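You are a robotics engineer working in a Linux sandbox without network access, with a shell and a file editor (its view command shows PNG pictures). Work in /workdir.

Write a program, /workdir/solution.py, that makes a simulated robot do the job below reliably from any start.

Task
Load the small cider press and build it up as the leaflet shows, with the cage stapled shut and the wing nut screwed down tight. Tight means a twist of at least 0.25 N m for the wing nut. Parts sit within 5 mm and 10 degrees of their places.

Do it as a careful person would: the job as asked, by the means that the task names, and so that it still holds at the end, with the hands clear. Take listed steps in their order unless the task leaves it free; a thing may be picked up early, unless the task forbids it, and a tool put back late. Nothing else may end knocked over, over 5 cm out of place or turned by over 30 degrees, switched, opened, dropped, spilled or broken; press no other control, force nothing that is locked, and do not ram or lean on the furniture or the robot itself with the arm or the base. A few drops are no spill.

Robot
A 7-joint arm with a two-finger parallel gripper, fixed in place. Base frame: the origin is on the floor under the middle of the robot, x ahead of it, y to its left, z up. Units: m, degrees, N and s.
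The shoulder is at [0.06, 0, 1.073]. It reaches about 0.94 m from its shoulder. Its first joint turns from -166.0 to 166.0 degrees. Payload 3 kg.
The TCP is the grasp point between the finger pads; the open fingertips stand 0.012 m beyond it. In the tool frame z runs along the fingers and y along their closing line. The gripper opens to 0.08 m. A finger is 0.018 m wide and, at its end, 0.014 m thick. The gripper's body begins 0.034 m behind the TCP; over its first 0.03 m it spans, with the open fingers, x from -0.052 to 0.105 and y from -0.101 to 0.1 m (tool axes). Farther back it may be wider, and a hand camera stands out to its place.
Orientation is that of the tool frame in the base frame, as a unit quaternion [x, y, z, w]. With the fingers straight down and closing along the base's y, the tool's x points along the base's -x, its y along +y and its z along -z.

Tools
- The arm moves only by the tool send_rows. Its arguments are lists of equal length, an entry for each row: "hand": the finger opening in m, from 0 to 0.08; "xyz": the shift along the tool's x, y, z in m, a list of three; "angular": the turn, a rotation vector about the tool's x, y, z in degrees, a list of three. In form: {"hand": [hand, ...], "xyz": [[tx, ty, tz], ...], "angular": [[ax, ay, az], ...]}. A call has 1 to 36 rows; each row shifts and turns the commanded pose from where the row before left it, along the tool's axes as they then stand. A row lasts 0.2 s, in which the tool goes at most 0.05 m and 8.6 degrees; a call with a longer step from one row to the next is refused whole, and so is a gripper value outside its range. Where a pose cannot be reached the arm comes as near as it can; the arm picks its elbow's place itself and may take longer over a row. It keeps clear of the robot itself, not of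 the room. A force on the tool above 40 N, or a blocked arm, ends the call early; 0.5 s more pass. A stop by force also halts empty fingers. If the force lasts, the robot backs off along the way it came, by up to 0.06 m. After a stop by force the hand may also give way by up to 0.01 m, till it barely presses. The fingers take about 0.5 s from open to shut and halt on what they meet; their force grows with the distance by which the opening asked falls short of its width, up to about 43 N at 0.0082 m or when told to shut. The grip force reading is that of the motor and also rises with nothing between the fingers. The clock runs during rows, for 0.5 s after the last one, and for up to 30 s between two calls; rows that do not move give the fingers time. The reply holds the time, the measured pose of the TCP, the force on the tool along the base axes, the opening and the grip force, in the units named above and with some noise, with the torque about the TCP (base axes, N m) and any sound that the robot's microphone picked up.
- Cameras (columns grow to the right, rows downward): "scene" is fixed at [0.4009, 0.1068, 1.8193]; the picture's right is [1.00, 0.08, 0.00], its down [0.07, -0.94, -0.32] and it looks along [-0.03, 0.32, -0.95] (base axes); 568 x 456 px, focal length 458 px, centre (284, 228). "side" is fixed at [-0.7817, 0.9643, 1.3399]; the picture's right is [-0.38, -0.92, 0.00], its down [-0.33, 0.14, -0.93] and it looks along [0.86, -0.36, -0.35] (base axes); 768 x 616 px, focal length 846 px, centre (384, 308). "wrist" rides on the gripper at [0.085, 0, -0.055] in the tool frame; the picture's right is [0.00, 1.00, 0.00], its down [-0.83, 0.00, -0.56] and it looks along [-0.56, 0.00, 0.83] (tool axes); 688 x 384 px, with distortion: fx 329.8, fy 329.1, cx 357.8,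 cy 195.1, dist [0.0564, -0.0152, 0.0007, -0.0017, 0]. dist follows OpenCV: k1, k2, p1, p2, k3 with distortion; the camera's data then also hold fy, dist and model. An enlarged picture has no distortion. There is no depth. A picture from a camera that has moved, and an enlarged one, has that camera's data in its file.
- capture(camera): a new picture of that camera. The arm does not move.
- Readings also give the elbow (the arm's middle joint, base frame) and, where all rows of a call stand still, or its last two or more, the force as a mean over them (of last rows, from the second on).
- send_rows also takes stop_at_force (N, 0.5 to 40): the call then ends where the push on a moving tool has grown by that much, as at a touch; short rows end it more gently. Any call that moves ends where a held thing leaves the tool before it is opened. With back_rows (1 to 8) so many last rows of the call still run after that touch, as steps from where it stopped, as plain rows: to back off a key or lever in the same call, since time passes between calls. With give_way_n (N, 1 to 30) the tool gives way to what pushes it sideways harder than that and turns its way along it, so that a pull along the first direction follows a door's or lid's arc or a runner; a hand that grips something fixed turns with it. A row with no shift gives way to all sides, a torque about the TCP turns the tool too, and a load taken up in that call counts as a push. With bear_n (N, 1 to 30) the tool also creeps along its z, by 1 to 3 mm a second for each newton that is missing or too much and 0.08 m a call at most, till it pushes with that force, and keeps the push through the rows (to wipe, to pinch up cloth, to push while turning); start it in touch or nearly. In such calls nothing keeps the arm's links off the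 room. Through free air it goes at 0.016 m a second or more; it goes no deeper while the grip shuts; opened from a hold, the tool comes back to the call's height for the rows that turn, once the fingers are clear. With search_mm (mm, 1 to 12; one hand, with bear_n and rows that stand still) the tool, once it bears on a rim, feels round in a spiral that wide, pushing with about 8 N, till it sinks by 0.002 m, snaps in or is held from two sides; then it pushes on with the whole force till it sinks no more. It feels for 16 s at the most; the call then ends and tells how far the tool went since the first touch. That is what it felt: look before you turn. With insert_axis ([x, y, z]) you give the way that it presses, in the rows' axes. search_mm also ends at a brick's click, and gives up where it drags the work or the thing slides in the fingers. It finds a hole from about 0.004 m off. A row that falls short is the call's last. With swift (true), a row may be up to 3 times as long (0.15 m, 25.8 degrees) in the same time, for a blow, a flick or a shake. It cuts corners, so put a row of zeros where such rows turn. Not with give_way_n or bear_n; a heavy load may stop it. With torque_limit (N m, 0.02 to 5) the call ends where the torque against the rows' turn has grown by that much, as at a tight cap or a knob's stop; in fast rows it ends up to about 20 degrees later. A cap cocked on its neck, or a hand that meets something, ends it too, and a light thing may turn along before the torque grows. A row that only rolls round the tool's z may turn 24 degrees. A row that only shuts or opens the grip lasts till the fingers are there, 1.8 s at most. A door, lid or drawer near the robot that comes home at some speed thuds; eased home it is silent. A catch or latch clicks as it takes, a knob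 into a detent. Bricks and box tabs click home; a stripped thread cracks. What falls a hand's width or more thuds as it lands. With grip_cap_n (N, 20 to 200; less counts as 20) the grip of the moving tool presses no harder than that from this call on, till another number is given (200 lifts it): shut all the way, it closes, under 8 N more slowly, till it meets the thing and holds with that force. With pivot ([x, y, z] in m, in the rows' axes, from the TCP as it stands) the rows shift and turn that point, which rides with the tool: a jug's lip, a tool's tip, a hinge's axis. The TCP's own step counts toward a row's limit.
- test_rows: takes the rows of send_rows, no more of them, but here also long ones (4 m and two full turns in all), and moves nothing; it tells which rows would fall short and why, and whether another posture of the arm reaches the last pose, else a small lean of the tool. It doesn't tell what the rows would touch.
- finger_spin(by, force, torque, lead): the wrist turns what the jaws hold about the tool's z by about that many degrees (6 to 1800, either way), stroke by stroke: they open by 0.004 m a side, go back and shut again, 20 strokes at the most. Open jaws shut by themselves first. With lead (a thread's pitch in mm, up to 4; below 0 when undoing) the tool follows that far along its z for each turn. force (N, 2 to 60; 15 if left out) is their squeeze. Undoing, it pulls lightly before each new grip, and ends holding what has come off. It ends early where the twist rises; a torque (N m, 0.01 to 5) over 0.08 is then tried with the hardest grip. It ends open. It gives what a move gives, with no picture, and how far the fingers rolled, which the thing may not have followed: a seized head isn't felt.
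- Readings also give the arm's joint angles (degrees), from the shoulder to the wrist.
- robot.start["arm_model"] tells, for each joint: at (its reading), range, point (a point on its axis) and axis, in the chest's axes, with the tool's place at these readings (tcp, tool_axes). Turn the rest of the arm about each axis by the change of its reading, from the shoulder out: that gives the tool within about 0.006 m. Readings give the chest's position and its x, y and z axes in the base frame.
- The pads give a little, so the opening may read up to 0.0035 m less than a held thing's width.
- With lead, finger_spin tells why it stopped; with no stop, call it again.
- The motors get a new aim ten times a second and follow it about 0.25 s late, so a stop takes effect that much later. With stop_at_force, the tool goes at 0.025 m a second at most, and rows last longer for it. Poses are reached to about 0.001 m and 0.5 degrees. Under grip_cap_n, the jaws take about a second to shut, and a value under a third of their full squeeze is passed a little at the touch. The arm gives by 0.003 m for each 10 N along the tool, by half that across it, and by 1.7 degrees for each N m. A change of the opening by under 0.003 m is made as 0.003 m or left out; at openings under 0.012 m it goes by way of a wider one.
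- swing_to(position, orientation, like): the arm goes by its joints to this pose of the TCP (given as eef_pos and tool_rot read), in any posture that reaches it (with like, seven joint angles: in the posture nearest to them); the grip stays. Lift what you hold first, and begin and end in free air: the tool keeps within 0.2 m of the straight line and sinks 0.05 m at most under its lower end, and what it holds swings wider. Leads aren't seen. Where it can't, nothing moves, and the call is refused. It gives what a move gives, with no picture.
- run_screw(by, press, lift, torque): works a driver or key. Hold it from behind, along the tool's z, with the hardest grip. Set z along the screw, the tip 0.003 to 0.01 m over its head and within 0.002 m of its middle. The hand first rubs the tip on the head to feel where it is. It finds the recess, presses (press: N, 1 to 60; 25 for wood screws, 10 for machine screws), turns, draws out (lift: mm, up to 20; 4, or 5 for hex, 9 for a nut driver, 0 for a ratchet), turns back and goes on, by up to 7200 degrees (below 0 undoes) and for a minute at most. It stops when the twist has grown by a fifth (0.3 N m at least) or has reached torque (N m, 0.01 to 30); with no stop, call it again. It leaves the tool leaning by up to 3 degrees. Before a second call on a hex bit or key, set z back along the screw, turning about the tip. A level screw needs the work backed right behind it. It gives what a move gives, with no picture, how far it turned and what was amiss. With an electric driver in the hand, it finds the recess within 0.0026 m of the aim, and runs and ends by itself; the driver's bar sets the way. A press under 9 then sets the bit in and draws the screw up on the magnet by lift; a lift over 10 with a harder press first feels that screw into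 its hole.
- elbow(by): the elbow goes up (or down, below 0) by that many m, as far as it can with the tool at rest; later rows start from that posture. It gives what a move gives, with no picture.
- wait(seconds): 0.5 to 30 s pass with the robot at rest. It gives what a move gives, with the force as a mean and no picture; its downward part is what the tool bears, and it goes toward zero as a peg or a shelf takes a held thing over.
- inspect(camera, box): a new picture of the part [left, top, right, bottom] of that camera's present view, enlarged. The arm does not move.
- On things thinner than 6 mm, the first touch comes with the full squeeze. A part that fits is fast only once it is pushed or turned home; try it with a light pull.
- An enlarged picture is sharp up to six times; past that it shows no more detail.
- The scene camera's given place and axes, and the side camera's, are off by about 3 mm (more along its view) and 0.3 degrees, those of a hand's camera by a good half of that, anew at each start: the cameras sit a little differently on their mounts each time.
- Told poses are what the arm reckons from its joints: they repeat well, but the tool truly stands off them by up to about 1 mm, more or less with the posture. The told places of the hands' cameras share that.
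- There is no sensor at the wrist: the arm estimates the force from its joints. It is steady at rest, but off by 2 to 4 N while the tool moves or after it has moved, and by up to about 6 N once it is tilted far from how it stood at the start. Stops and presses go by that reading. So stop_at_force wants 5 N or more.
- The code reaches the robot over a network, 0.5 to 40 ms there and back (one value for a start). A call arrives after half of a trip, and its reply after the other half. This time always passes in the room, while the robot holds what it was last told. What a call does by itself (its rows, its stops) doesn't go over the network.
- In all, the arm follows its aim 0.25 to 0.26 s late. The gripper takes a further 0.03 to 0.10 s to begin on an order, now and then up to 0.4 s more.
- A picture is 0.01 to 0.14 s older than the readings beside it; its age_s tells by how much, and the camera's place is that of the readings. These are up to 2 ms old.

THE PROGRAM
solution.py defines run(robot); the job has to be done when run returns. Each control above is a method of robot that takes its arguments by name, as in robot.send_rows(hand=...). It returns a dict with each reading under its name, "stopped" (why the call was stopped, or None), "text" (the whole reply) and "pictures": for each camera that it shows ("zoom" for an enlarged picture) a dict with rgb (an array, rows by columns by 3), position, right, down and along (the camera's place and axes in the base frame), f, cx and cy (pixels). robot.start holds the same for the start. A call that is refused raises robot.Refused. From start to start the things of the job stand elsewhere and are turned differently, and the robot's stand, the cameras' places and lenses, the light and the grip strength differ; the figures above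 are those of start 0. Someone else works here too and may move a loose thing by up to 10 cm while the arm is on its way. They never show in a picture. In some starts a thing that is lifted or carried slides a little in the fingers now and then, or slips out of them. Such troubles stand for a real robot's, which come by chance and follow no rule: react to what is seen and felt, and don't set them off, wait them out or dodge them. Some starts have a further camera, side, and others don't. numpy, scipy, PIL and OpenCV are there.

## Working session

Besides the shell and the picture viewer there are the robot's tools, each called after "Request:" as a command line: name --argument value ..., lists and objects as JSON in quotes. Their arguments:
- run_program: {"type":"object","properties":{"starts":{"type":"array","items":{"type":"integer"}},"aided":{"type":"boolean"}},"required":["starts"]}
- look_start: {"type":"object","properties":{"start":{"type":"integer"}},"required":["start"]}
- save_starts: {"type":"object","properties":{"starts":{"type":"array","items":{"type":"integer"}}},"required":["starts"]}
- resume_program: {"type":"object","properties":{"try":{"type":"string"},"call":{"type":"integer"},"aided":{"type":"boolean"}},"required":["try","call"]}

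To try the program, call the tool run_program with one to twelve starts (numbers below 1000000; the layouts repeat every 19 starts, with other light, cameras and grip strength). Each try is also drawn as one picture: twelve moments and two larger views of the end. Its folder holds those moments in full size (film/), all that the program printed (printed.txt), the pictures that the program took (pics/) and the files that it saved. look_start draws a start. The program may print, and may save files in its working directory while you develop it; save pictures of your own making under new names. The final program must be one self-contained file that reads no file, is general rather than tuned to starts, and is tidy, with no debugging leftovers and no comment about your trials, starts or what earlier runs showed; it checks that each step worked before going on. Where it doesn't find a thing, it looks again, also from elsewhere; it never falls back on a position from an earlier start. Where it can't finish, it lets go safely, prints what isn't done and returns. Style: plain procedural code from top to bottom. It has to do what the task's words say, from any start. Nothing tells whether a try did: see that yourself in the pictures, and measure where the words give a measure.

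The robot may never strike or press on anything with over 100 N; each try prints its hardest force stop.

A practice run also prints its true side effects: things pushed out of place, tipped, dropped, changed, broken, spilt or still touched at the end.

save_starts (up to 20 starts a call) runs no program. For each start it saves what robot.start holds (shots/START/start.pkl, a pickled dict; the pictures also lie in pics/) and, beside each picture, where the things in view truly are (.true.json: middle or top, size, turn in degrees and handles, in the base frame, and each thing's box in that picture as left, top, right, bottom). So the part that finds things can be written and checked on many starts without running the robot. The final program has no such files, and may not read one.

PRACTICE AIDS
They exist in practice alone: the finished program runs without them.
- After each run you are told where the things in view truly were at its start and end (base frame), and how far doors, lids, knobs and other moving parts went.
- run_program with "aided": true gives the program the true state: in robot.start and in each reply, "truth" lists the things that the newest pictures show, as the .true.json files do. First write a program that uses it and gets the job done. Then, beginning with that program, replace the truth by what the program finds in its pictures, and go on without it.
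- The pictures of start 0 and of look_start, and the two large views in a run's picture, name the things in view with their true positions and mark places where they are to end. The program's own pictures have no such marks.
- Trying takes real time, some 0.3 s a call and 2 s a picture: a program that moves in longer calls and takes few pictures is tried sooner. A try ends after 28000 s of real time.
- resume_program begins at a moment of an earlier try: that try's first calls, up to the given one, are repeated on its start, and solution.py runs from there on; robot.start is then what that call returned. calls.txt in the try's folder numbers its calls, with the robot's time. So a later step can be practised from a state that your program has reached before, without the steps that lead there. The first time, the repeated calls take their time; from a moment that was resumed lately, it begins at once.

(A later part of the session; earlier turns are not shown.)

```bash
cd /workdir && cat src/f_plan.py
```

```text
# ---------------------------------------------------------------- choosing grasps

ORDER = ('bundle', 'cage', 'staple', 'board', 'block', 'plate', 'nut')

# Where the parts go in the press: x and z in mm; a second one goes opposite the first.
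PLACES = dict(bundle=(0, FLOOR), cage=(0, FLOOR), staple=(EYE_X, FLOOR + EYE_TOP), board=(0, FLOOR + 62),
              block=(19.1, FLOOR + 94), plate=(0, FLOOR + 114), nut=(0, FLOOR + 145))
COUNTS = dict(bundle=2, cage=2, staple=2, board=2, block=2, plate=1, nut=1)

# The way into the press, as offsets (mm) from the place. The hand stops at the first and looks, and goes straight down from the last.
# A cage half pushes its bundle home, and comes down well clear of the tray's rib.
WAYS_IN = dict(
    bundle=[(0, 6, 28), (0, 3, 14), (0, 0, 9)],
    cage=[(0, 7, 24), (0, 5, 16), (0, -3, 15), (0, -3, 7), (0, 2, 6.5)],
    staple=[(0, 0, 30), (0, 0, 24)],
    board=[(0, 4, 42), (0, 0, 34)],
    block=[(0, 0, 16), (0, 0, 9)],
    plate=[(0, 0, 57), (0, 0, 51)],
    nut=[(0, 0, 22), (0, 0, 16)])

# Where the fingers can hold a part: the point (mm), the direction of the pads' faces, the width (mm) and a cost.
HOLDS = dict(
    bundle=[((0, 31, 52), 0, 46, 0)] + [((x, 30.5, 56), 0, 45, 0.3) for x in (-19, 19)],
    cage=[((*spun(np.array([0, 61.2]), a), 86), a, 9, abs(a) / 40) for a in SLAT_ANGLES[1:-1]],
    staple=[((0, 0, 16), 0, 28, 0), ((0, 0, 22.5), 90, 10, 0.5)],
    board=[((x, 25, 32), 0, 14, abs(x) / 50) for x in (-32, -19.3, 0, 19.3, 32)] + [((0, 25, 44.7), 90, 16, 3)],
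    block=[((0, y, 19.5), 90, 18, abs(y) / 50) for y in (-38, -30, -21, 0, 21, 30, 38)],
    plate=[((0, 0, 22.5), a, 28, 0) for a in range(0, 180, 20)],
    nut=[((0, 0, 16), 0, 26, 0), ((0, 0, 19), 90, 58, 1.5)])
# The same for a part that has fallen over: a point between the pads (mm), the line that they close along, and the width (mm).
PINCHES = dict(
    bundle=[((x, y, 31), (0, 0, 1), 61) for x, y in ((-33, 33), (33, 33), (-33, 19), (33, 19), (0, 42), (0, 18))],
    cage=[((*spun(np.array([0, 61.2]), a), z), (*spun(np.array([0, 1]), a), 0), 8) for a in SLAT_ANGLES[[0, -1]] for z in (38, 52)]
    + [((x, 11, 78.6), (0, 0, 1), 13) for x in (-79, 79)],
    staple=[((0, 0, 15), (0, 1, 0), 28), ((0, 4, 18), (1, 0, 0), 10)],
    board=[((x, 30, 6), (0, 1, 0), 47) for x in (-15, 0, 15)] + [((x, y, 6), (0, 0, 1), 12) for x, y in ((0, 49), (0, 3.5), (-20, 3.5), (20, 3.5))]
    + [((0, 36.5, 18.3), (0, 0.68, -0.73), 51)],
    block=[((0, y, z), line, width) for y in (-39, -27, 27, 39) for z, line, width in ((19.5, (1, 0, 0), 18), (10, (0, 0, 1), 20))],
    plate=[((0, 0, 4), (*line, 0), 56) for line in circle(1, corners=12)[:6]] + [((0, 20, 4), (0, 0, 1), 8)],
    nut=[((0, 0, 19), (*spun(np.array([1, 0]), a), 0), 58) for a in (0, 12, -12)] + [((x, 0, 19), (0, 0, 1), 22) for x in (-23, 23)])
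# Each part's centre of mass (mm), and the ways of lying (see DOWNS) from which it is more easily righted than from the others.
BALANCE = dict(bundle=(0, 28, 31), cage=(0, 38, 48), staple=(0, 0, 10), board=(0, 26, 11.7), block=(0, 0, 10), plate=(0, 0, 7), nut=(0, 0, 12.5))
HANDIER = dict(cage=[(0, 1, 0)], staple=[(1, 0, 0), (-1, 0, 0)], board=[(0, -0.92, 0.4)], block=[(0, 1, 0), (0, -1, 0)],
               nut=[(0.3, 1, 0), (-0.3, 1, 0)])
BOARD_TILTS = [(0, -0.79, -0.62), (0, 0.8, -0.6)]  # a board is let go leaning on the bench and on the lower finger, which is then drawn out
DRAW_BACK = 0.06  # how far the fingers go back from a part that is to roll over
NO_BETTER = 10  # the cost of setting a fallen part down as it lay
LEANS = (0, 9, -9, 17, -17, 24, -24, 31, -31, 38, -38, 45, -45, 52, 60)
TIPS = [(0, angle) for angle in (0, 4, -4, 8, -8, 12, -12)]
TURNS = [(angle, 0) for angle in (0, 20, -20, 35, -35, 48, -48, 58, -58)]
# Ways to slide a part: where the fingers go (0 is behind it, -1 behind its top, above 0 on its top), their yaw from its way, and their lean.
SLIDES = [*product([0], range(0, 360, 30), (0, 20, 40, -17, -28)), *product((-1, 0.85, 0.7, 0.55, 0.3), (0, 30, -30), (0, -17, -28)),
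          *product((-1, 0.85, 0.7, 0.55, 0.3), (180, 150, 210), (20, 40))]
FIRST_ROLL, LAST_ROLL = -135, 45  # of the last joint, in screwing


def places_of(w, kind):
    x, z = PLACES[kind]
    return [w['press']['pose'] @ turn(z=180 * side) @ shift(x * MM, 0, z * MM) for side in range(COUNTS[kind])]


def free_places(w, kind):
    taken = [middle_of(thing) for thing in w['things'] if thing['kind'] == kind and thing.get('placed')]
    return [place for place in places_of(w, kind)
            if all(np.linalg.norm(apply(place, SHAPES[kind]['middle']) - point) > 0.015 for point in taken)]


def loose(w, kinds=ORDER):
    return [thing for thing in w['things'] if thing['kind'] in kinds and not thing.get('placed')]


def in_press(w, thing):
    return np.linalg.norm((middle_of(thing) - w['press']['pose'][:3, 3])[:2]) < 0.082


def on_bench(w, thing):
    return not in_press(w, thing) and (thing['kind'] != 'staple' or fallen(thing) or bool(thing.get('fell')))


def twins(kind, pose):
    """The poses in which a part does the same in the press."""
    return [pose @ turn(z=angle) for angle in range(0, 360, 30 if kind in ('plate', 'nut') else SYMMETRY.get(kind, 360))]


def upright_grasps(kind):
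    """The grasps of a standing part, in its frame. A long part should be seen along its longer side."""
    standing = resting(kind, UPRIGHT)
    for (point, yaw, width, cost), flip, lean in product(HOLDS[kind], (0, 180), LEANS):
        pose = tool_pose(np.array(point) * MM, yaw + flip, lean)
        behind = max(0, (pose[:3, 3] - SHAPES[kind]['middle']) @ turn(z=yaw + flip)[:3, 0]) * dict(cage=1, block=0.2).get(kind, 0)
        yield dict(pose=pose, width=width * MM, lean=lean, pinch=False, spares=((0.014, 0), (0.006, 0.6)), release=standing, settled=standing,
                   later=0, cost=cost + abs(lean) / 70 + 0.15 * (lean < 0) + behind / 0.008)


def bench_room(tool, opening):
    """How much the hand at a pose has to spare above the bench."""
    return min(lowest([(HAND, tool)]) - 0.006, lowest(fingers(tool, opening)) - 0.0008)


def comes_to_rest(kind, downs):
    """For each direction of a part's frame that points down as it is let go, the one that does once it has rolled to rest."""
    arms = SHAPES[kind]['corners'] - np.array(BALANCE[kind]) * MM
    for _ in range(200):
        foot = arms[(downs @ arms.T).argmax(1)]
        downs = unit(downs - 0.02 * unit(foot - downs * (foot * downs).sum(1, keepdims=True)))
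    return downs


def better_attitudes(kind, down):
    """The ways to let a fallen part go so that it surely comes upright, or at least lies handier than it does.

    Returns the directions that point down as it is let go, those that do at rest, and the costs. The first leaves it as it is.
    """
    aims = unit(np.array([UPRIGHT, *HANDIER.get(kind, [])], float))
    handy = (aims @ down).max() > 0.85
    aims = aims[:0 if kind == 'bundle' else 1 if handy else None]
    heights, angles = np.linspace(-1, 1, 2000), 2.39996 * np.arange(2000)
    downs = np.vstack([aims, np.c_[np.sqrt(1 - heights ** 2)[:, None] * np.c_[np.cos(angles), np.sin(angles)], heights]])
    rests, found = comes_to_rest(kind, downs), [(down, down, NO_BETTER)]
    for number, aim in enumerate(aims):
        tilts = downs[(downs @ downs[rests @ aim < 0.95].T).max(1) < np.cos(0.13)]
        if number == 0 and kind == 'board':
            tilts = unit(np.array(BOARD_TILTS))
        found += [(new, aim, 2.0 * (number > 0) + np.linalg.norm(new - aim) * 2) for new in tilts]
    return map(np.array, zip(*found))


def roll_opening(kind, width):
    return width + (0.024 if kind == 'board' else 0.012)


def best_release(kind, pose, width, attitudes):
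    """How best to set a fallen part down by a grasp: its pose as it is let go, its pose at rest, and the cost.

    Where the hand would meet the bench first, the part is let go a little above it. A bundle
    is stood on the bench's edge, for which its weight has to be well beyond the fingertips.
    """
    beyond = apply(inverse(pose), np.array(BALANCE[kind]) * MM)[2] - FINGER['high'][2]
    if kind == 'bundle' and beyond > 0.012:
        return resting(kind, UPRIGHT), resting(kind, UPRIGHT), max(0, 0.018 - beyond) / 0.004
    downs, aims, costs = attitudes
    depths = [(apply(frame, shape['corners']) @ downs.T).max(0)
              for shape, frame in [(SHAPES[kind], np.eye(4))] + gripper(pose, roll_opening(kind, width))]
    falls = np.max([depths[0], depths[1] + 0.008, depths[2] + 0.004, depths[3] + 0.004], axis=0) - depths[0]
    leans = np.degrees(np.arccos(np.clip(downs @ pose[:3, 2], -1, 1)))
    costs = np.r_[costs[0], np.where((falls < 0.035) & (leans < 86), costs + falls / 0.015 + (leans / 60) ** 2, np.inf)[1:]]
    best = costs.argmin()
    release = resting(kind, downs[best])
    corners = apply(release, SHAPES[kind]['corners'])
    foot, aim = shift(*corners[corners[:, 2].argmin()]), release[:3, :3] @ aims[best]
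    settled = foot @ turn(*unit(np.cross(aim, UPRIGHT)) * np.degrees(np.arccos(min(1, -aim[2])))) @ inverse(foot) @ release
    settled[2, 3] -= apply(settled, SHAPES[kind]['corners'])[:, 2].min()
    return raised(release, falls[best] * (best > 0)), settled, costs[best]


def spare_openings(tool, width, part):
    """The (spare opening, cost) with which tilted fingers can come straight down round a part, the cheapest first."""
    found, hand_room = [], column_room([(HAND, tool)], [part], 0.001, 0.007)
    for spare, cost in ((0.014, 0), (0.026, 0.2), (0.006, 0.2)):
        room = column_room(fingers(tool, width + spare), [part], 0.001, 0.006)
        if min(room, hand_room) >= 0.001:
            found.append((spare, cost + (0.006 - room) / 0.006 + (0.007 - hand_room) / 0.004))
    return sorted(found, key=lambda f: f[1])


def fallen_grasps(kind, down):
    """The grasps of a fallen part, each with the best way to set it down again."""
    lying, attitudes = raised(resting(kind, down), BENCH), list(better_attitudes(kind, down))
    for (point, line, width), flip, lean in product(PINCHES[kind], (1, -1), LEANS):
        point, line = apply(lying, np.array(point) * MM), flip * lying[:3, :3] @ unit(np.array(line))
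        slope = np.degrees(np.arcsin(np.clip(line[2], -1, 1)))
        if abs(slope) < (46 if kind == 'board' and width == 12 else 27):
            tool = tool_pose(point, np.degrees(np.arctan2(line[0], -line[1])))
            room = bench_room(tool @ turn(x=-np.clip(slope, -35, 35)) @ turn(y=lean), width * MM + 0.008) - 0.0008
            tool = tool @ turn(x=-slope) @ shift(z=min(0, room) / np.cos(np.radians(slope))) @ turn(y=lean)
            x, _, z = apply(inverse(tool), point)
            spares = spare_openings(tool, width * MM, (SHAPES[kind], lying)) if abs(x) < 0.008 and z < 0.0095 else []
            if spares:
                pose = inverse(lying) @ tool
                release, settled, later = best_release(kind, pose, width * MM, attitudes)
                yield dict(pose=pose, width=width * MM, lean=lean, pinch=True, spares=spares, release=release, settled=settled, later=later,
                           cost=abs(lean) / 140 + np.hypot(x, z) / 0.015 + (180 - tilt_of(pose)) / 60 * (kind in ('staple', 'block')))


def grasps_of(w, thing):
    """The grasps of a part as it lies, the cheapest first."""
    kind, key = thing['kind'], (thing['kind'], *down_of(thing).round(1) * fallen(thing))
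    if key not in w['grasps']:
        grasps = fallen_grasps(kind, down_of(thing)) if fallen(thing) else upright_grasps(kind)
        grasps = [g for g in grasps if clearance(gripper(g['pose'], g['width'] + 0.005), [(SHAPES[kind], np.eye(4))]) > 0.0004]
        w['grasps'][key] = sorted(grasps, key=lambda grasp: grasp['cost'])
    return w['grasps'][key]


def column_room(bodies, obstacles, least, most):
    """The least gap, up to most, that some bodies have on a way straight up; it stops at one under the least."""
    for height in (0, 0.02, 0.05, 0.09, 0.01, 0.035, 0.07, 0.12):
        most = clearance([(shape, raised(pose, height)) for shape, pose in bodies], obstacles, most)
        if most < least:
            break
    return most


def tightness(w, tool, opening, obstacles, least=0.0006):
    """0 where the arm has ample room to come straight down to a pose, more where it has less, and infinite where it can't.

    The fingers need the least room given.
    """
    if bench_room(tool, opening) < 0:
        return np.inf
    stretches = [wrist_distance(w['chain'], raised(tool, height)) for height in (0, 0.1, 0.2)]
    if max(stretches[:2]) > REACH:
        return np.inf
    hand_room = column_room([(HAND, tool)], obstacles, 0.003, 0.009)
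    if hand_room < 0.003:
        return np.inf
    finger_room = column_room(fingers(tool, opening), obstacles, least, 0.003)
    joints = posture(w['chain'], tool)
    arm_room = 0 if joints is None else arm_clearance(w['chain'], joints, obstacles, 0.02)
    if finger_room < least or arm_room < 0.005:
        return np.inf
    above = posture(w['chain'], raised(tool, 0.07))
    if above is None or abs(above[6] - joints[6]) > 45:
        return np.inf
    return ((0.009 - hand_room) / 0.004 + (0.003 - finger_room) / 0.002 + max(0, 0.0006 - finger_room) / 0.0007 + (0.02 - arm_room) / 0.01
            + max(0, max(stretches) - 0.69) / 0.03 + max(0, 25 - joints[5]) / 12 + max(0, abs(joints[6] + 45) - 140) / 30)


def way_out(w, thing, pose, tool, width):
    """The level shift that a part needs before it can be lifted straight up, or None. One on the bench's edge is first brought in."""
    if not on_bench(w, thing):
        return np.zeros(3)
    obstacles, part = obstacles_of(w, [thing]), [(SHAPES[thing['kind']], pose)]
    least = min(clearance([(part[0][0], raised(pose, 0.002))], obstacles, 0.002), 0.002) - 0.0005
    press, middle = w['press']['pose'], apply(pose, part[0][0]['middle'])
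    if column_room([(part[0][0], raised(pose, 0.004))], obstacles, least, 0.002) < least:
        heading, lengths, otherwise = bearing_from(press, middle), (0.01, 0.02, 0.035), None
    elif apply(inverse(press), middle)[1] + w['edge'] < 0.045:
        heading, lengths, otherwise = yaw_of(press) + 90, (0.08, 0.06, 0.04), np.zeros(3)
    else:
        return np.zeros(3)
    for length, angle in product(lengths, (0, 40, -40, 80, -80)):
        aside = length * turn(z=heading + angle)[:3, 0]
        if max(wrist_distance(w['chain'], shift(*aside) @ raised(tool, height)) for height in (0, 0.1)) > REACH:
            continue
        ways = [[(shape, shift(*(share * aside + [0, 0, 0.002])) @ p) for shape, p in part + gripper(tool, width)] for share in (0.3, 0.65, 1)]
        if all(clearance(bodies, obstacles, 0.002) >= least for bodies in ways) and column_room(ways[-1], obstacles, 0.003, 0.003) >= 0.003:
            return aside
    return otherwise


def bearing_from(pose, point):
    return np.degrees(np.arctan2(point[1] - pose[1, 3], point[0] - pose[0, 3]))


def gripped(thing, grasp, skew):
    """A part's pose once the fingers have closed on it, turning and tipping it by the two angles of the skew."""
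    tool = thing['pose'] @ grasp['pose']
    tip = turn(*skew[1] * np.cross(tool[:3, 1], [0, 0, 1]))
    return shift(*tool[:3, 3]) @ turn(z=skew[0]) @ tip @ shift(*-tool[:3, 3]) @ thing['pose']


def tool_for(pick):
    tool = gripped(pick['thing'], pick['grasp'], pick['skew']) @ pick['grasp']['pose']
    return raised(tool, max(0, -bench_room(tool, pick['opening'])))


def cost_of_skew(skew):
    return abs(skew[0]) / 12 + abs(skew[1]) / 3


def pick_option(w, thing, grasp, skew=(0, 0)):
    """How to pick a part up by a grasp, or None."""
    tool = gripped(thing, grasp, skew) @ grasp['pose']
    if wrist_distance(w['chain'], tool) > REACH:
        return None
    pose, obstacles = gripped(thing, grasp, (skew[0], 0)), obstacles_of(w, [thing])
    angle = np.radians(abs(skew[0]) + abs(skew[1]))
    for spare, cost in grasp['spares']:
        opening = max(grasp['width'] / np.cos(angle) + 0.02 * np.tan(angle) + spare, 0.014)
        if opening > 0.08 or clearance(gripper(tool, opening), [body(thing)], 0.002) < 0.0003:
            continue
        cost += tightness(w, tool, opening, obstacles) + cost_of_skew(skew)
        swept = [(SHAPES[thing['kind']], gripped(thing, grasp, (share * skew[0], 0))) for share in (0.33, 0.67, 1) if skew[0]]
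        if np.isfinite(cost) and clearance(swept, obstacles, 0.002) >= 0.002:
            aside = way_out(w, thing, pose, tool, grasp['width'])
            if aside is not None:
                return dict(thing=thing, grasp=grasp, skew=skew, opening=opening, aside=aside, cost=cost + grasp['cost'])
    return None


def release_opening(width):
    return max(width + 0.004, 0.013)


def set_down_pose(w, kind, place):
    """Where a part is let go: a little off the tray's rib. The second bundle leaves room for a finger beside the first."""
    offset = dict(bundle=0.8, cage=0.7, board=0.5).get(kind, 0) * MM
    for first in w['things']:
        if kind == first['kind'] == 'bundle' and first.get('placed'):
            ends = apply(inverse(place) @ first['pose'], [[-0.025, 0, 0], [0.025, 0, 0]])
            offset = np.clip(0.0032 + ends[:, 1].max(), 0.001, 0.005)
    return place @ shift(y=offset)


def cost_of_placing(w, thing, grasp, goal):
    """How tight it is to put a part at a goal in the press by a grasp. The fingers may just touch its neighbours as they open."""
    kind, obstacles, opening = thing['kind'], obstacles_of(w, [thing]), release_opening(grasp['width'])
    pose = set_down_pose(w, kind, goal)
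    cost = tightness(w, pose @ grasp['pose'], opening, obstacles, -0.001)
    aside = pose @ shift(y=WAYS_IN[kind][0][1] * MM, z=min(WAYS_IN[kind][0][2], 25) * MM)
    return max(cost, tightness(w, aside @ grasp['pose'], grasp['width'], obstacles)) if np.isfinite(cost) else cost


def best_goal(w, thing, grasp, places, start):
    """The cheapest (cost, goal) at which a part, coming from the tool pose start, can be put into one of the places."""
    kind, best = thing['kind'], (np.inf, None)
    for goal in (twin for place in places for twin in twins(kind, place)):
        cost = cost_of_placing(w, thing, grasp, goal)
        if cost < best[0]:
            tool = set_down_pose(w, kind, goal) @ grasp['pose']
            turning = abs(state_of(w['chain'], tool, posture(w['chain'], tool))[3] - start[3]) / PER_DEGREE
            cost += turning / 600 + turning ** 2 * abs(grasp['lean']) / 1.5e6
            best = min(best, (cost, goal), key=lambda b: b[0])
    return best


def plan_direct(w, things, places, skews=((0, 0),)):
    """The best way to take one of some parts straight to one of the places, or None."""
    best, choices = None, [(skew, grasp, thing) for thing in things for skew in skews[:1 if fallen(thing) else None]
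                           for grasp in grasps_of(w, thing) if tilt_of(grasp['pose']) > 105]
    for skew, grasp, thing in sorted(choices, key=lambda c: cost_of_skew(c[0]) + c[1]['cost']):
        if best and grasp['cost'] + cost_of_skew(skew) + 0.3 >= best['cost']:
            break
        pick = pick_option(w, thing, grasp, skew)
        if pick and (best is None or pick['cost'] < best['cost']):
            tool = tool_for(pick)
            pick['cost'] += best_goal(w, thing, grasp, places, state_of(w['chain'], tool, posture(w['chain'], tool)))[0]
            if pick['cost'] < (best['cost'] if best else np.inf):
                best = pick
    return best


def best_pick(w, thing, enough=0.0):
    """The best way to pick a part up and set it down elsewhere, or None; the search ends at one that costs no more than enough."""
    best = None
    for skew, grasp in product(TURNS[:5] + TIPS[3:] if fallen(thing) else TIPS[:5] + TURNS[1:], grasps_of(w, thing)):
        if best is None or enough < best['cost'] > grasp['cost'] + grasp['later'] + cost_of_skew(skew):
            pick = pick_option(w, thing, grasp, skew)
            if pick and (best is None or pick['cost'] + grasp['later'] < best['cost']):
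                best = dict(pick, cost=pick['cost'] + grasp['later'])
    return best


def best_placings(w, thing, places):
    """The few cheapest (cost, grasp) for putting a part into the press, or for righting it, wherever it comes from."""
    found, goals = [], [twin for place in places for twin in twins(thing['kind'], place)[::3 if thing['kind'] in ('plate', 'nut') else 1]]
    for grasp in grasps_of(w, thing):
        if len(found) > 3 and grasp['cost'] > found[3][0]:
            break
        costs = [cost_of_placing(w, thing, grasp, goal) for goal in goals if tilt_of(grasp['pose']) > 105]
        cost = grasp['cost'] + min(*costs, np.inf, 3 + grasp['later'] if fallen(thing) and grasp['later'] < NO_BETTER else np.inf)
        if np.isfinite(cost):
            found = sorted(found + [(cost, grasp)], key=lambda f: f[0])
    return [(cost, grasp) for cost, grasp in found[:4] if cost < found[0][0] + 1]


def built_up_to(w, kind):
    """The world as it will be when it is the turn of a kind of part."""
    done = ORDER[:ORDER.index(kind)]
    things = [thing for thing in w['things'] if thing['kind'] not in done]
    return dict(w, things=things + [dict(kind=k, pose=place, placed=True) for k in done for place in places_of(w, k)])


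def hangs_over(tool):
    """Whether the hand at a pose reaches below the bench's top."""
    return lowest([(HAND, tool)]) < -0.04


def spot_at_edge(w, thing, grasp):
    """A free pose on the bench's front edge for a bundle that is held by its top and bottom, with the level hand beyond the edge; or None."""
    obstacles, best = obstacles_of(w, [thing]), (np.inf, None)
    for x, roll in product(np.arange(-0.55, 0.56, 0.025), (0, 180)):
        tool = w['press']['pose'] @ shift(x, -w['edge'] - 0.022, SHAPES['bundle']['middle'][2]) @ turn(x=-90) @ turn(z=roll)
        spot = tool @ inverse(grasp['pose'])
        room = clearance([(SHAPES['bundle'], spot)], obstacles, 0.07)
        if room > 0.035 and np.linalg.norm(apply(tool, [0, 0, -0.207])[:2]) > 0.4 and posture(w['chain'], tool) is not None:
            cost = tightness(w, raised(tool, 0.09), grasp['width'], obstacles) + (0.07 - room) / 0.02
            best = min(best, (cost + 2 * np.linalg.norm(tool[:3, 3] - middle_of(thing)), spot), key=lambda b: b[0])
    return best[1]


def spot_on_bench(w, thing, grasp):
    """A free pose on the bench at which a part can be set down by a grasp, and from which it is well taken on; or None."""
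    kind, shape, chain = thing['kind'], SHAPES[thing['kind']], w['chain']
    rest, settled = grasp['release'], grasp['settled']
    if hangs_over(raised(rest, BENCH) @ grasp['pose']):
        return spot_at_edge(w, thing, grasp)
    later, obstacles = built_up_to(w, kind), obstacles_of(w, [thing])
    later['things'] = [other for other in later['things'] if other is not thing]
    placings = best_placings(later, dict(kind=kind, pose=settled), free_places(w, kind))
    tool = w['tool'] if thing is w['held'] else thing['pose'] @ grasp['pose']
    yaw = twist_and_lean(tool)[0] - twist_and_lean(rest @ grasp['pose'])[0]
    choices = []
    for point in shifts_within(0.6, 0.035) + w['press']['pose'][:3, 3]:
        radius, from_press = bearing(chain, point)[1], np.linalg.norm(point - w['press']['pose'][:3, 3])
        if 0.42 < radius < 0.76 and from_press > 0.2 and cv2.pointPolygonTest(w['bench'], point[:2], True) > shape['radius'] - 0.02:
            cost = 3 * np.linalg.norm(point[:2] - tool[:2, 3]) + 4 * abs(radius - 0.58)
            choices += [(cost + abs(wrap(angle)) / 200, shift(*point) @ turn(z=yaw + angle)) for angle in range(0, 360, 20)]
    best = np.inf, None
    for cost, spot in sorted(choices, key=lambda c: c[0]):
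        if cost > best[0] - 1:
            break
        room = clearance([(shape, spot @ settled)], obstacles, 0.06 if grasp['pinch'] else 0.035)
        if room >= 0.035:
            tools = [spot @ rest @ grasp['pose'] @ shift(z=-back) for back in (0, DRAW_BACK)[:1 + grasp['pinch']]]
            cost += max(tightness(w, tool, grasp['width'] + 0.006, obstacles) for tool in tools) + grasp['pinch'] * (0.06 - room) / 0.02
            if cost < best[0]:
                picks = [(placing - g['cost'], pick_option(later, dict(kind=kind, pose=spot @ settled), g)) for placing, g in placings]
                cost += min([placing + pick['cost'] - placings[0][0] for placing, pick in picks if pick], default=np.inf)
                best = min(best, (cost, spot @ rest), key=lambda c: c[0])
    return best[1]


def behind_part(thing, tool, along, hooked):
    """The tool, with shut fingers, moved to just behind a part: close above the bench, or hooked behind its top. None where they miss it."""
    shape = SHAPES[thing['kind']]
    height, gap = (np.clip(apply(thing['pose'], shape['corners'])[:, 2].max() - BENCH - 0.014, 0.008, 0.04), 0.004) if hooked else (0.003, 0.006)
    tool = shift(*-(shape['radius'] + 0.04) * along) @ raised(tool, height - lowest(fingers(tool, 0)))
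    for _ in range(8):
        tool = shift(*(clearance(fingers(tool, 0), [body(thing)]) - gap) * along) @ tool
    return None if hooked and clearance(fingers(shift(*0.01 * along) @ raised(tool, 0.004), 0), [body(thing)]) > 0 else tool


def upon_part(thing, tool, along, share):
    """The same with the fingertips on the part, a share of the way to its front; None where they find no low, level face there."""
    shape, corners = SHAPES[thing['kind']], apply(thing['pose'], SHAPES[thing['kind']]['corners'])
    front = corners[corners @ along > (corners @ along).max() - 0.002].mean(0)
    tool = shift(*share * (front - tool[:3, 3])[:2], corners[:, 2].max() - BENCH - lowest(fingers(tool, 0))) @ tool
    for _ in range(8):
        tool = raised(tool, -min(clearance(fingers(tool, 0), [body(thing)]), lowest(fingers(tool, 0))))
    tips = np.vstack([apply(pose, finger['probes']) for finger, pose in fingers(tool, 0)])
    tips = tips[tips[:, 2] < tips[:, 2].min() + 0.0003]
    gaps = [gap_to_points(shape, apply(inverse(thing['pose']), tips + ahead * along), 0.002) for ahead in (0, 0.003)]
    return raised(tool, 0.002) if max(gaps) < 0.001 and 0.004 < tips[0, 2] - BENCH < 0.04 else None


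def open_ends(w, thing, along):
    """The (cost, length) of the ways along which a part can slide in a direction: the more in the open it ends, the cheaper."""
    shape, obstacles, middle = SHAPES[thing['kind']], obstacles_of(w, [thing]), middle_of(thing)
    least, ends = clearance([(shape, raised(thing['pose'], 0.002))], obstacles, 0.004) - 0.001, []
    nearest = min(0.12, np.linalg.norm((middle - w['press']['pose'][:3, 3])[:2]) - 0.003)
    for steps in range(1, 17):
        way = 0.01 * steps * along
        part, (x, y, _) = [(shape, shift(*way) @ raised(thing['pose'], 0.002))], apply(inverse(w['press']['pose']), middle + way)
        if y + w['edge'] < shape['radius'] + 0.02 or np.hypot(x, y) < nearest or clearance(part, obstacles, 0.004) < least:
            break
        if steps % 2 == 0 and steps > 2:
            crowding, far = 0.12 - column_room(part, obstacles, 0, 0.12), max(0, bearing(w['chain'], middle + way)[1] - 0.68)
            ends.append((crowding / 0.015 + far / 0.01 + steps / 8, 0.01 * steps))
    return ends


def plan_slide(w, thing):
    """How to slide a part that is hemmed in, or too far off, into the open with the shut fingers, or None.

    They push it from behind, or draw it by its top. Gives the tool's first pose, its shift, and whether it is drawn.
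    """
    obstacles, best = obstacles_of(w, [thing]), (np.inf, None)
    ends = {heading: open_ends(w, thing, turn(z=heading)[:3, 0]) for heading in range(0, 360, 15)}
    headings = sorted(filter(ends.get, ends), key=lambda heading: min(ends[heading]))
    for heading, (share, yaw, lean) in product(headings, SLIDES):
        along, cost = turn(z=heading)[:3, 0], abs(lean) / 40 + (yaw % 180 > 0) + (share != 0)
        if cost + min(ends[heading])[0] + 0.5 >= best[0]:
            continue
        tool = tool_pose(middle_of(thing), heading + yaw, lean)
        tool = upon_part(thing, tool, along, share) if share > 0 else behind_part(thing, tool, along, share < 0)
        if tool is None or clearance([(HAND, shift(*0.012 * along) @ tool)], [body(thing)]) < 0.003:
            continue
        tight = tightness(w, tool, 0, obstacles + [body(thing)])
        for end_cost, length in ends[heading]:
            if cost + tight + min(ends[heading])[0] < best[0]:
                tight = max(tight, tightness(w, shift(*length * along) @ tool, 0, obstacles))
                best = min(best, (cost + tight + end_cost, (tool, (length + 0.006) * along, share > 0)), key=lambda b: b[0])
    return best[1]
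```

```bash
cd /workdir && cat src/g_look.py
```

```text
# ---------------------------------------------------------------- looking

LOOSE = ('plate', 'bundle', 'bundle', 'holder', 'board', 'board', 'cage', 'cage', 'block', 'block', 'nut', 'staple', 'staple')


def require(done, what):
    if not done:
        raise RuntimeError(what)


def scene_aim(w):
    lens = w['lens']['scene']
    return lens['position'] + lens['along'] * (BENCH - lens['position'][2]) / lens['along'][2]


def park(w):
    """Take the arm out of the scene camera's view of the bench."""
    middle = bearing(w['chain'], scene_aim(w))[0]
    azimuth = middle - 100 * (1 if middle > 0 else -1)
    return travel(w, tool_pose(apply(shift(*w['chain']['points'][0]) @ turn(z=azimuth), [0.42, 0, 0.08]), azimuth + 180))


def look_at(w, point, distance, choices):
    """Aim the wrist camera at a point, by the first of some (yaw from the robot's line, lean) that it can reach."""
    for yaw, lean in choices:
        tool = tool_pose([0, 0, 0], bearing(w['chain'], point)[0] + yaw, lean)
        tool[:3, 3] = point - apply(tool @ w['mount'], [0, 0, distance])
        if posture(w['chain'], tool) is not None and clearance(gripper(tool, 0.08), obstacles_of(w)) > 0.017 and travel(w, tool):
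            return True
    return False


def staples_in(holder):
    return [holder @ shift(0, y * MM, 26 * MM) for y in (-28, 28)]


def measure_press(w):
    """Look at the press from three sides, to place it exactly and to learn how the wrist camera sits."""
    shape, press, views = SHAPES['press'], w['press']['pose'], []
    for yaw in (90, 180, 270):
        if look_at(w, apply(press, [0, 0, 0.08]), 0.33, [(yaw, 15), (yaw, 0), (yaw + 0.3 * (180 - yaw), 0)]):
            views.append(wrist_view(w, apply(press, shape['corners'])))
    require(len(views) > 1, 'the press cannot be looked at')
    press = match_edges(views[1], shape, [press], shifts_within(0.018, MM))[0]
    w['mount_error']['wrist'], press = calibrate(views, press)
    require(min(edge_support(view, shape, press) for view in views) > 0.5, 'the press is not where it was seen')
    correction = shift(*(press - w['press']['pose'])[:3, 3])
    told = camera_pose(w['lens']['scene'])
    w['mount_error']['scene'] = inverse(told) @ correction @ told
    for thing in w['things']:
        thing['pose'] = correction @ thing['pose']
    w['press']['pose'] = press


def bench_view(w):
    park(w)
    return scene_view(w, scene_aim(w) + level(circle(0.62), 0))


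def survey(w):
    """Find the press, the leaflet and the parts."""
    for yaw in (180, 90, 270):
        view = bench_view(w)
        press = find_press(view, w['chain'], scene_aim(w), 0.5)
        if press is None and look_at(w, scene_aim(w), 0.55, product([yaw], (15, 0, 30))):
            press = find_press(wrist_view(w), w['chain'], scene_aim(w), 0.5)
        if press is not None:
            break
    require(press is not None, 'the press is not to be seen')
    w.update(press=dict(kind='press', pose=press), edge=find_edge(view, press))
    w['things'] = [w['press'], dict(kind='leaflet', pose=find_leaflet(view, press)[1])]
    find_missing(w, view, press[:3, 3], 0.62, 0.3, False)
    w['bench'] = cv2.convexHull(np.float32(np.vstack([apply(pose, shape['corners']) for shape, pose in obstacles_of(w)])[:, :2]))
    measure_press(w)


def others_in_view(w, thing):
    """All that may hide a thing, with what the hand holds."""
    return obstacles_of(w, [thing]) + (carried(w, w['tool'])[3:] if thing is not w['held'] else [])


def perched(thing):
    """Whether a part has fallen and come to rest on other things."""
    return bool(thing.get('fell') and not thing.get('placed') and lowest([body(thing)]) > 0.004)


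def search_perched(w, view, kind, centre, others):
    """Where a part most likely rests on other things about a centre, at the press or away from it: (evidence, pose)."""
    at_press = np.linalg.norm((centre - w['press']['pose'][:3, 3])[:2]) < 0.09
    heights = [PLACES[kind][1] + above for above in (4, 26, -22) if PLACES[kind][1] + above > FLOOR] if at_press else [12]
    return max((search(view, kind, centre, 0.11, others, ASLANT + DOWNS[kind], height * MM) for height in heights), key=lambda f: f[0])


def above_bench(shape, pose):
    return raised(pose, max(0, -lowest([(shape, pose)])))


def refit(w, view, thing, reach=0.008):
    """Place a thing anew if the picture shows it near its last place. Returns how well it does, or 0.

    One that fell may lean on something or lie on top of it.
    """
    shape, others = SHAPES[thing['kind']], others_in_view(w, thing)
    centre = shift(*middle_of(thing))
    turned = [centre @ turn(z=angle) @ inverse(centre) @ thing['pose'] for angle in (-6, -3, 0, 3, 6)]
    poses = [thing['pose'], *match_edges(view, shape, turned, shifts_within(reach, max(MM, reach / 14)), others, 2)]
    poses = [fit(view, shape, pose, others) for pose in poses]
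    marks = [(edge_support(view, shape, pose, others), pose) for pose in poses]
    if thing.get('fell') and not thing.get('placed'):
        tilts = circle(11, corners=6) if max(mark for mark, _ in marks) < 0.75 else []
        for pose in poses + [centre @ turn(x, y) @ inverse(centre) @ pose for pose in (thing['pose'], poses[-1]) for x, y in tilts]:
            pose = above_bench(shape, fit(view, shape, above_bench(shape, pose), others, PERCHED, (4, 3, *SPREADS)))
            marks.append((edge_support(view, shape, pose, others) - 0.08 * (not perched(thing)), pose))
    mark, pose = max(marks, key=lambda f: f[0] - 0.15 * (apart(f[1], thing['pose'])[0] > 0.015))
    if mark < 0.45:
        return 0
    thing['pose'] = pose
    return mark


def shows(w, view, thing, least):
    """Whether a picture shows a thing, in shape and colour, close to where it is thought to be. It is placed anew if so."""
    return bool(refit(w, view, thing)) and evidence(view, thing['kind'], thing['pose'], others_in_view(w, thing)) > least


def find_near(w, view, thing):
    """Place a loose thing by a wrist picture, also if it has been moved. One that isn't in it is marked as lost.

    One that fell may lie otherwise than it seemed to from afar. How a block lies is left for the fingers to tell.
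    """
    kind, last, others = thing['kind'], thing['pose'], others_in_view(w, thing)
    centre, mark = middle_of(thing), refit(w, view, thing, 0.008 if in_press(w, thing) else 0.025)
    if mark < (0.8 if thing.get('fell') else 0.7) and (perched(thing) or on_bench(w, thing)):
        downs = [UPRIGHT, *DOWNS.get(kind, [])] if thing.get('fell') and kind != 'block' else [down_of(thing)]
        found, pose = search_perched(w, view, kind, centre, others) if perched(thing) else search(view, kind, centre, 0.14, others, downs)
        if found > max(0.5, evidence(view, kind, thing['pose'], others) + 0.1):
            thing['pose'], mark = pose, found
    if kind == 'plate':
        thing['pose'] = thing['pose'] @ turn(z=-yaw_of(inverse(last) @ thing['pose']) * (abs(last[2, 2]) > 0.9))
    thing['lost'] = not mark or (mark < 0.8 and evidence(view, kind, thing['pose'], others) < 0.2)
    if thing['lost'] and kind == 'staple' and not (on_bench(w, thing) or in_press(w, thing)):
        for other in loose(w, ['holder', 'staple']):
            other['lost'] = True
    return not thing['lost']


def missing_kinds(w):
    kinds = list(LOOSE)
    for thing in w['things']:
        if thing['kind'] in kinds:
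            kinds.remove(thing['kind'])
    return kinds


def find_missing(w, view, centre, reach, least=0.5, fallen_too=True):
    """Add the missing things that a picture shows: on the bench about a centre, in the staples' holder, or in the press."""
    w['things'] += find_parts(view, [kind for kind in missing_kinds(w) if kind != 'staple'], centre, reach, obstacles_of(w), least, fallen_too)
    seats = [('staple', pose) for holder in loose(w, ['holder']) for pose in staples_in(holder['pose'])]
    if view['camera'] == 'wrist':
        seats += [(kind, place) for kind in [k for k in ORDER if free_places(w, k)][:1] for place in free_places(w, kind)]
    for kind, seat in seats:
        thing = dict(kind=kind, pose=seat)
        taken = any(np.linalg.norm(middle_of(other) - middle_of(thing)) < 0.012 for other in loose(w, [kind]))
        if kind in missing_kinds(w) and not taken and shows(w, view, thing, 0.35):
            w['things'].append(dict(thing, fell=in_press(w, thing), placed=kind != 'nut' and in_press(w, thing) and sits_at(thing, seat)))
    if fallen_too and 'holder' not in missing_kinds(w):
        w['things'] += find_parts(view, [kind for kind in missing_kinds(w) if kind == 'staple'], centre, reach, obstacles_of(w), least, True)


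def forget(w, things):
    w['things'] = [thing for thing in w['things'] if not any(thing is other for other in things)]


def look_from(w, point, yaw):
    """A wrist picture of a point from about one side, or None where the arm can't get there."""
    return wrist_view(w) if look_at(w, point, 0.3, product((yaw, yaw + 40, yaw - 40), (15, 0, -15))) else None


def confirm_finds(w, yaw):
    """Look from other sides at the things that were only faintly seen, and forget those that don't show again."""
    for thing in [thing for thing in w['things'] if thing.pop('doubtful', False)]:
        views = (look_from(w, middle_of(thing), yaw + angle) for angle in (90, -90))
        if not any(view and (refit(w, view, thing, 0.02) > 0.78 or shows(w, view, thing, 0.4)) for view in views):
            forget(w, [thing])


def look_over(w, point, yaw, least=0.5):
    """Look for the missing things about a point with the wrist camera. One that fell may have pushed its neighbours."""
    view = look_from(w, point, yaw) if missing_kinds(w) else None
    if view:
        near = [thing for thing in loose(w) if on_bench(w, thing) and np.linalg.norm(middle_of(thing) - point) < 0.1]
        forget(w, [thing for thing in near if not refit(w, view, thing, 0.025)])
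        find_missing(w, view, point, 0.2, least)
        confirm_finds(w, yaw)


def look_on_top(w, kind, point):
    """Look from three sides for a part that may have landed on other things about a point, and take the best that is seen."""
    best = 0.55, None
    for yaw in (180, 90, 270):
        view = look_from(w, point, yaw) if best[0] < 0.8 else None
        if view:
            best = max(best, search_perched(w, view, kind, point, obstacles_of(w)), key=lambda f: f[0])
    if best[1] is not None:
        w['things'].append(dict(kind=kind, pose=best[1], fell=True))


def look_everywhere(w, yaw, least):
    """Look for the missing things with the scene camera, then all over the bench with the wrist camera."""
    if missing_kinds(w):
        find_missing(w, bench_view(w), w['press']['pose'][:3, 3], 0.62, least)
        confirm_finds(w, yaw + 90)
    for x, y in product((0, 0.3, -0.3), (0, -0.2, 0.2)):
        look_over(w, apply(w['press']['pose'], [x, y, 0]), yaw, max(least, 0.4))


def look_round(w):
    """Look for what is lost or missing: where it was, all over the bench, on top of other things, and once more for a fainter likeness."""
    lost = [thing for thing in w['things'] if thing.get('lost')]
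    rise(w, max(0.01, BENCH + 0.16 - w['aim'][2, 3]))
    forget(w, lost)
    for yaw, thing in product((180, 270, 90), lost[:2]):
        look_over(w, middle_of(thing), yaw)
    look_everywhere(w, 180, 0.5)
    for kind, last in [(thing['kind'], middle_of(thing)) for thing in lost if thing['kind'] in ORDER]:
        for point in (apply(w['press']['pose'], [0, 0, PLACES[kind][1] * MM]), last):
            if kind in missing_kinds(w):
                look_on_top(w, kind, point)
    look_everywhere(w, 90, 0.3)


def see_hold(w, view):
    """Find how the held part sits in the fingers. Returns whether the picture shows it there.

    Its distance from the camera is the least sure, so that is left as it was unless it has clearly changed, as when the part sinks.
    """
    held, tool = w['held'], view['tool']
    shape, last = SHAPES[held['kind']], tool @ held['in_hand']
    poses = [last]
    for _ in range(2):
        poses = [fit_motion(view, [(shape, pose)], tool, (5, 0.7, 5, 1.5, 8, 2)) @ pose for pose in poses]
        mark, best = max(((edge_support(view, shape, pose), pose) for pose in poses), key=lambda f: f[0] - apart(f[1], last)[1] / 150)
        if mark > 0.7:
            break
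        slides = shifts_within(0.012, 1.5 * MM)[:, [0, 2, 1]] @ tool[:3, :3].T
        poses = [best, *match_edges(view, shape, [tool @ turn(y=angle) @ held['in_hand'] for angle in range(-24, 25, 4)], slides, count=4),
                 *match_edges(view, shape, [last], slides)]
    if mark < 0.65 and held['grasp']['pinch']:
        turned = [tool @ turn(*angles) @ held['in_hand'] for angles in product((-10, 0, 10), repeat=3)]
        for pose in match_edges(view, shape, turned, shifts_within(0.012, 1.5 * MM) @ view['pose'][:3, :3].T, count=12):
            pose = fit_motion(view, [(shape, pose)], tool, (5, 5, 5, 10, 10, 10)) @ pose
            mark, best = max((mark, best), (edge_support(view, shape, pose) - 0.12, pose), key=lambda f: f[0])
    steady = fit_motion(view, [(shape, last)], tool @ turn(y=-50), (5, 0.7, 0.03, 1.5, 8, 2)) @ last
    sunk = apply(steady, shape['middle'])[2] - apply(best, shape['middle'])[2] > 0.002
    if apart(steady @ inverse(held['in_hand']), tool)[0] < 0.0018 and edge_support(view, shape, steady) > mark - (0.04 if sunk else 0.15):
        best = steady
    if mark > 0.4:
        held['in_hand'] = inverse(tool) @ best
    return mark > 0.4


def see_press(w, view, kind=None):
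    """Move the press, with all that is in it, to where this picture shows it: the arm's own error differs with its posture.

    Then the parts of a kind in it, if one is given, are placed one by one.
    """
    group = [thing for thing in w['things'] if thing is w['press'] or thing.get('placed')]
    motion = fit_motion(view, [body(thing) for thing in group], w['press']['pose'], (0.5, 0.5, 0.01, 0.01, 0.01, 0.01),
                        carried(w, w['tool'])[3:], (1.5, 1, 0.7, 0.5))
    for thing in group:
        thing['pose'] = motion @ thing['pose']
    for thing in group:
        if thing['kind'] == kind:
            thing['pose'] = fit(view, *body(thing), others_in_view(w, thing), (0.5, 0.5, 0.01, 0.01, 0.01, 0.5), (1.5, 1, 0.7, 0.5))


def sits_at(thing, place):
    middle = apply(place, SHAPES[thing['kind']]['middle'])
    turned = abs(wrap(yaw_of(thing['pose']) - yaw_of(place))) * (thing['kind'] != 'plate')
    most, angle = dict(bundle=(0.0055, 6), cage=(0.003, 2), staple=(0.0036, 8)).get(thing['kind'], (0.0036, 6))  # a bundle has yet to be pushed home
    return np.linalg.norm(middle_of(thing) - middle) < most and turned < angle
```

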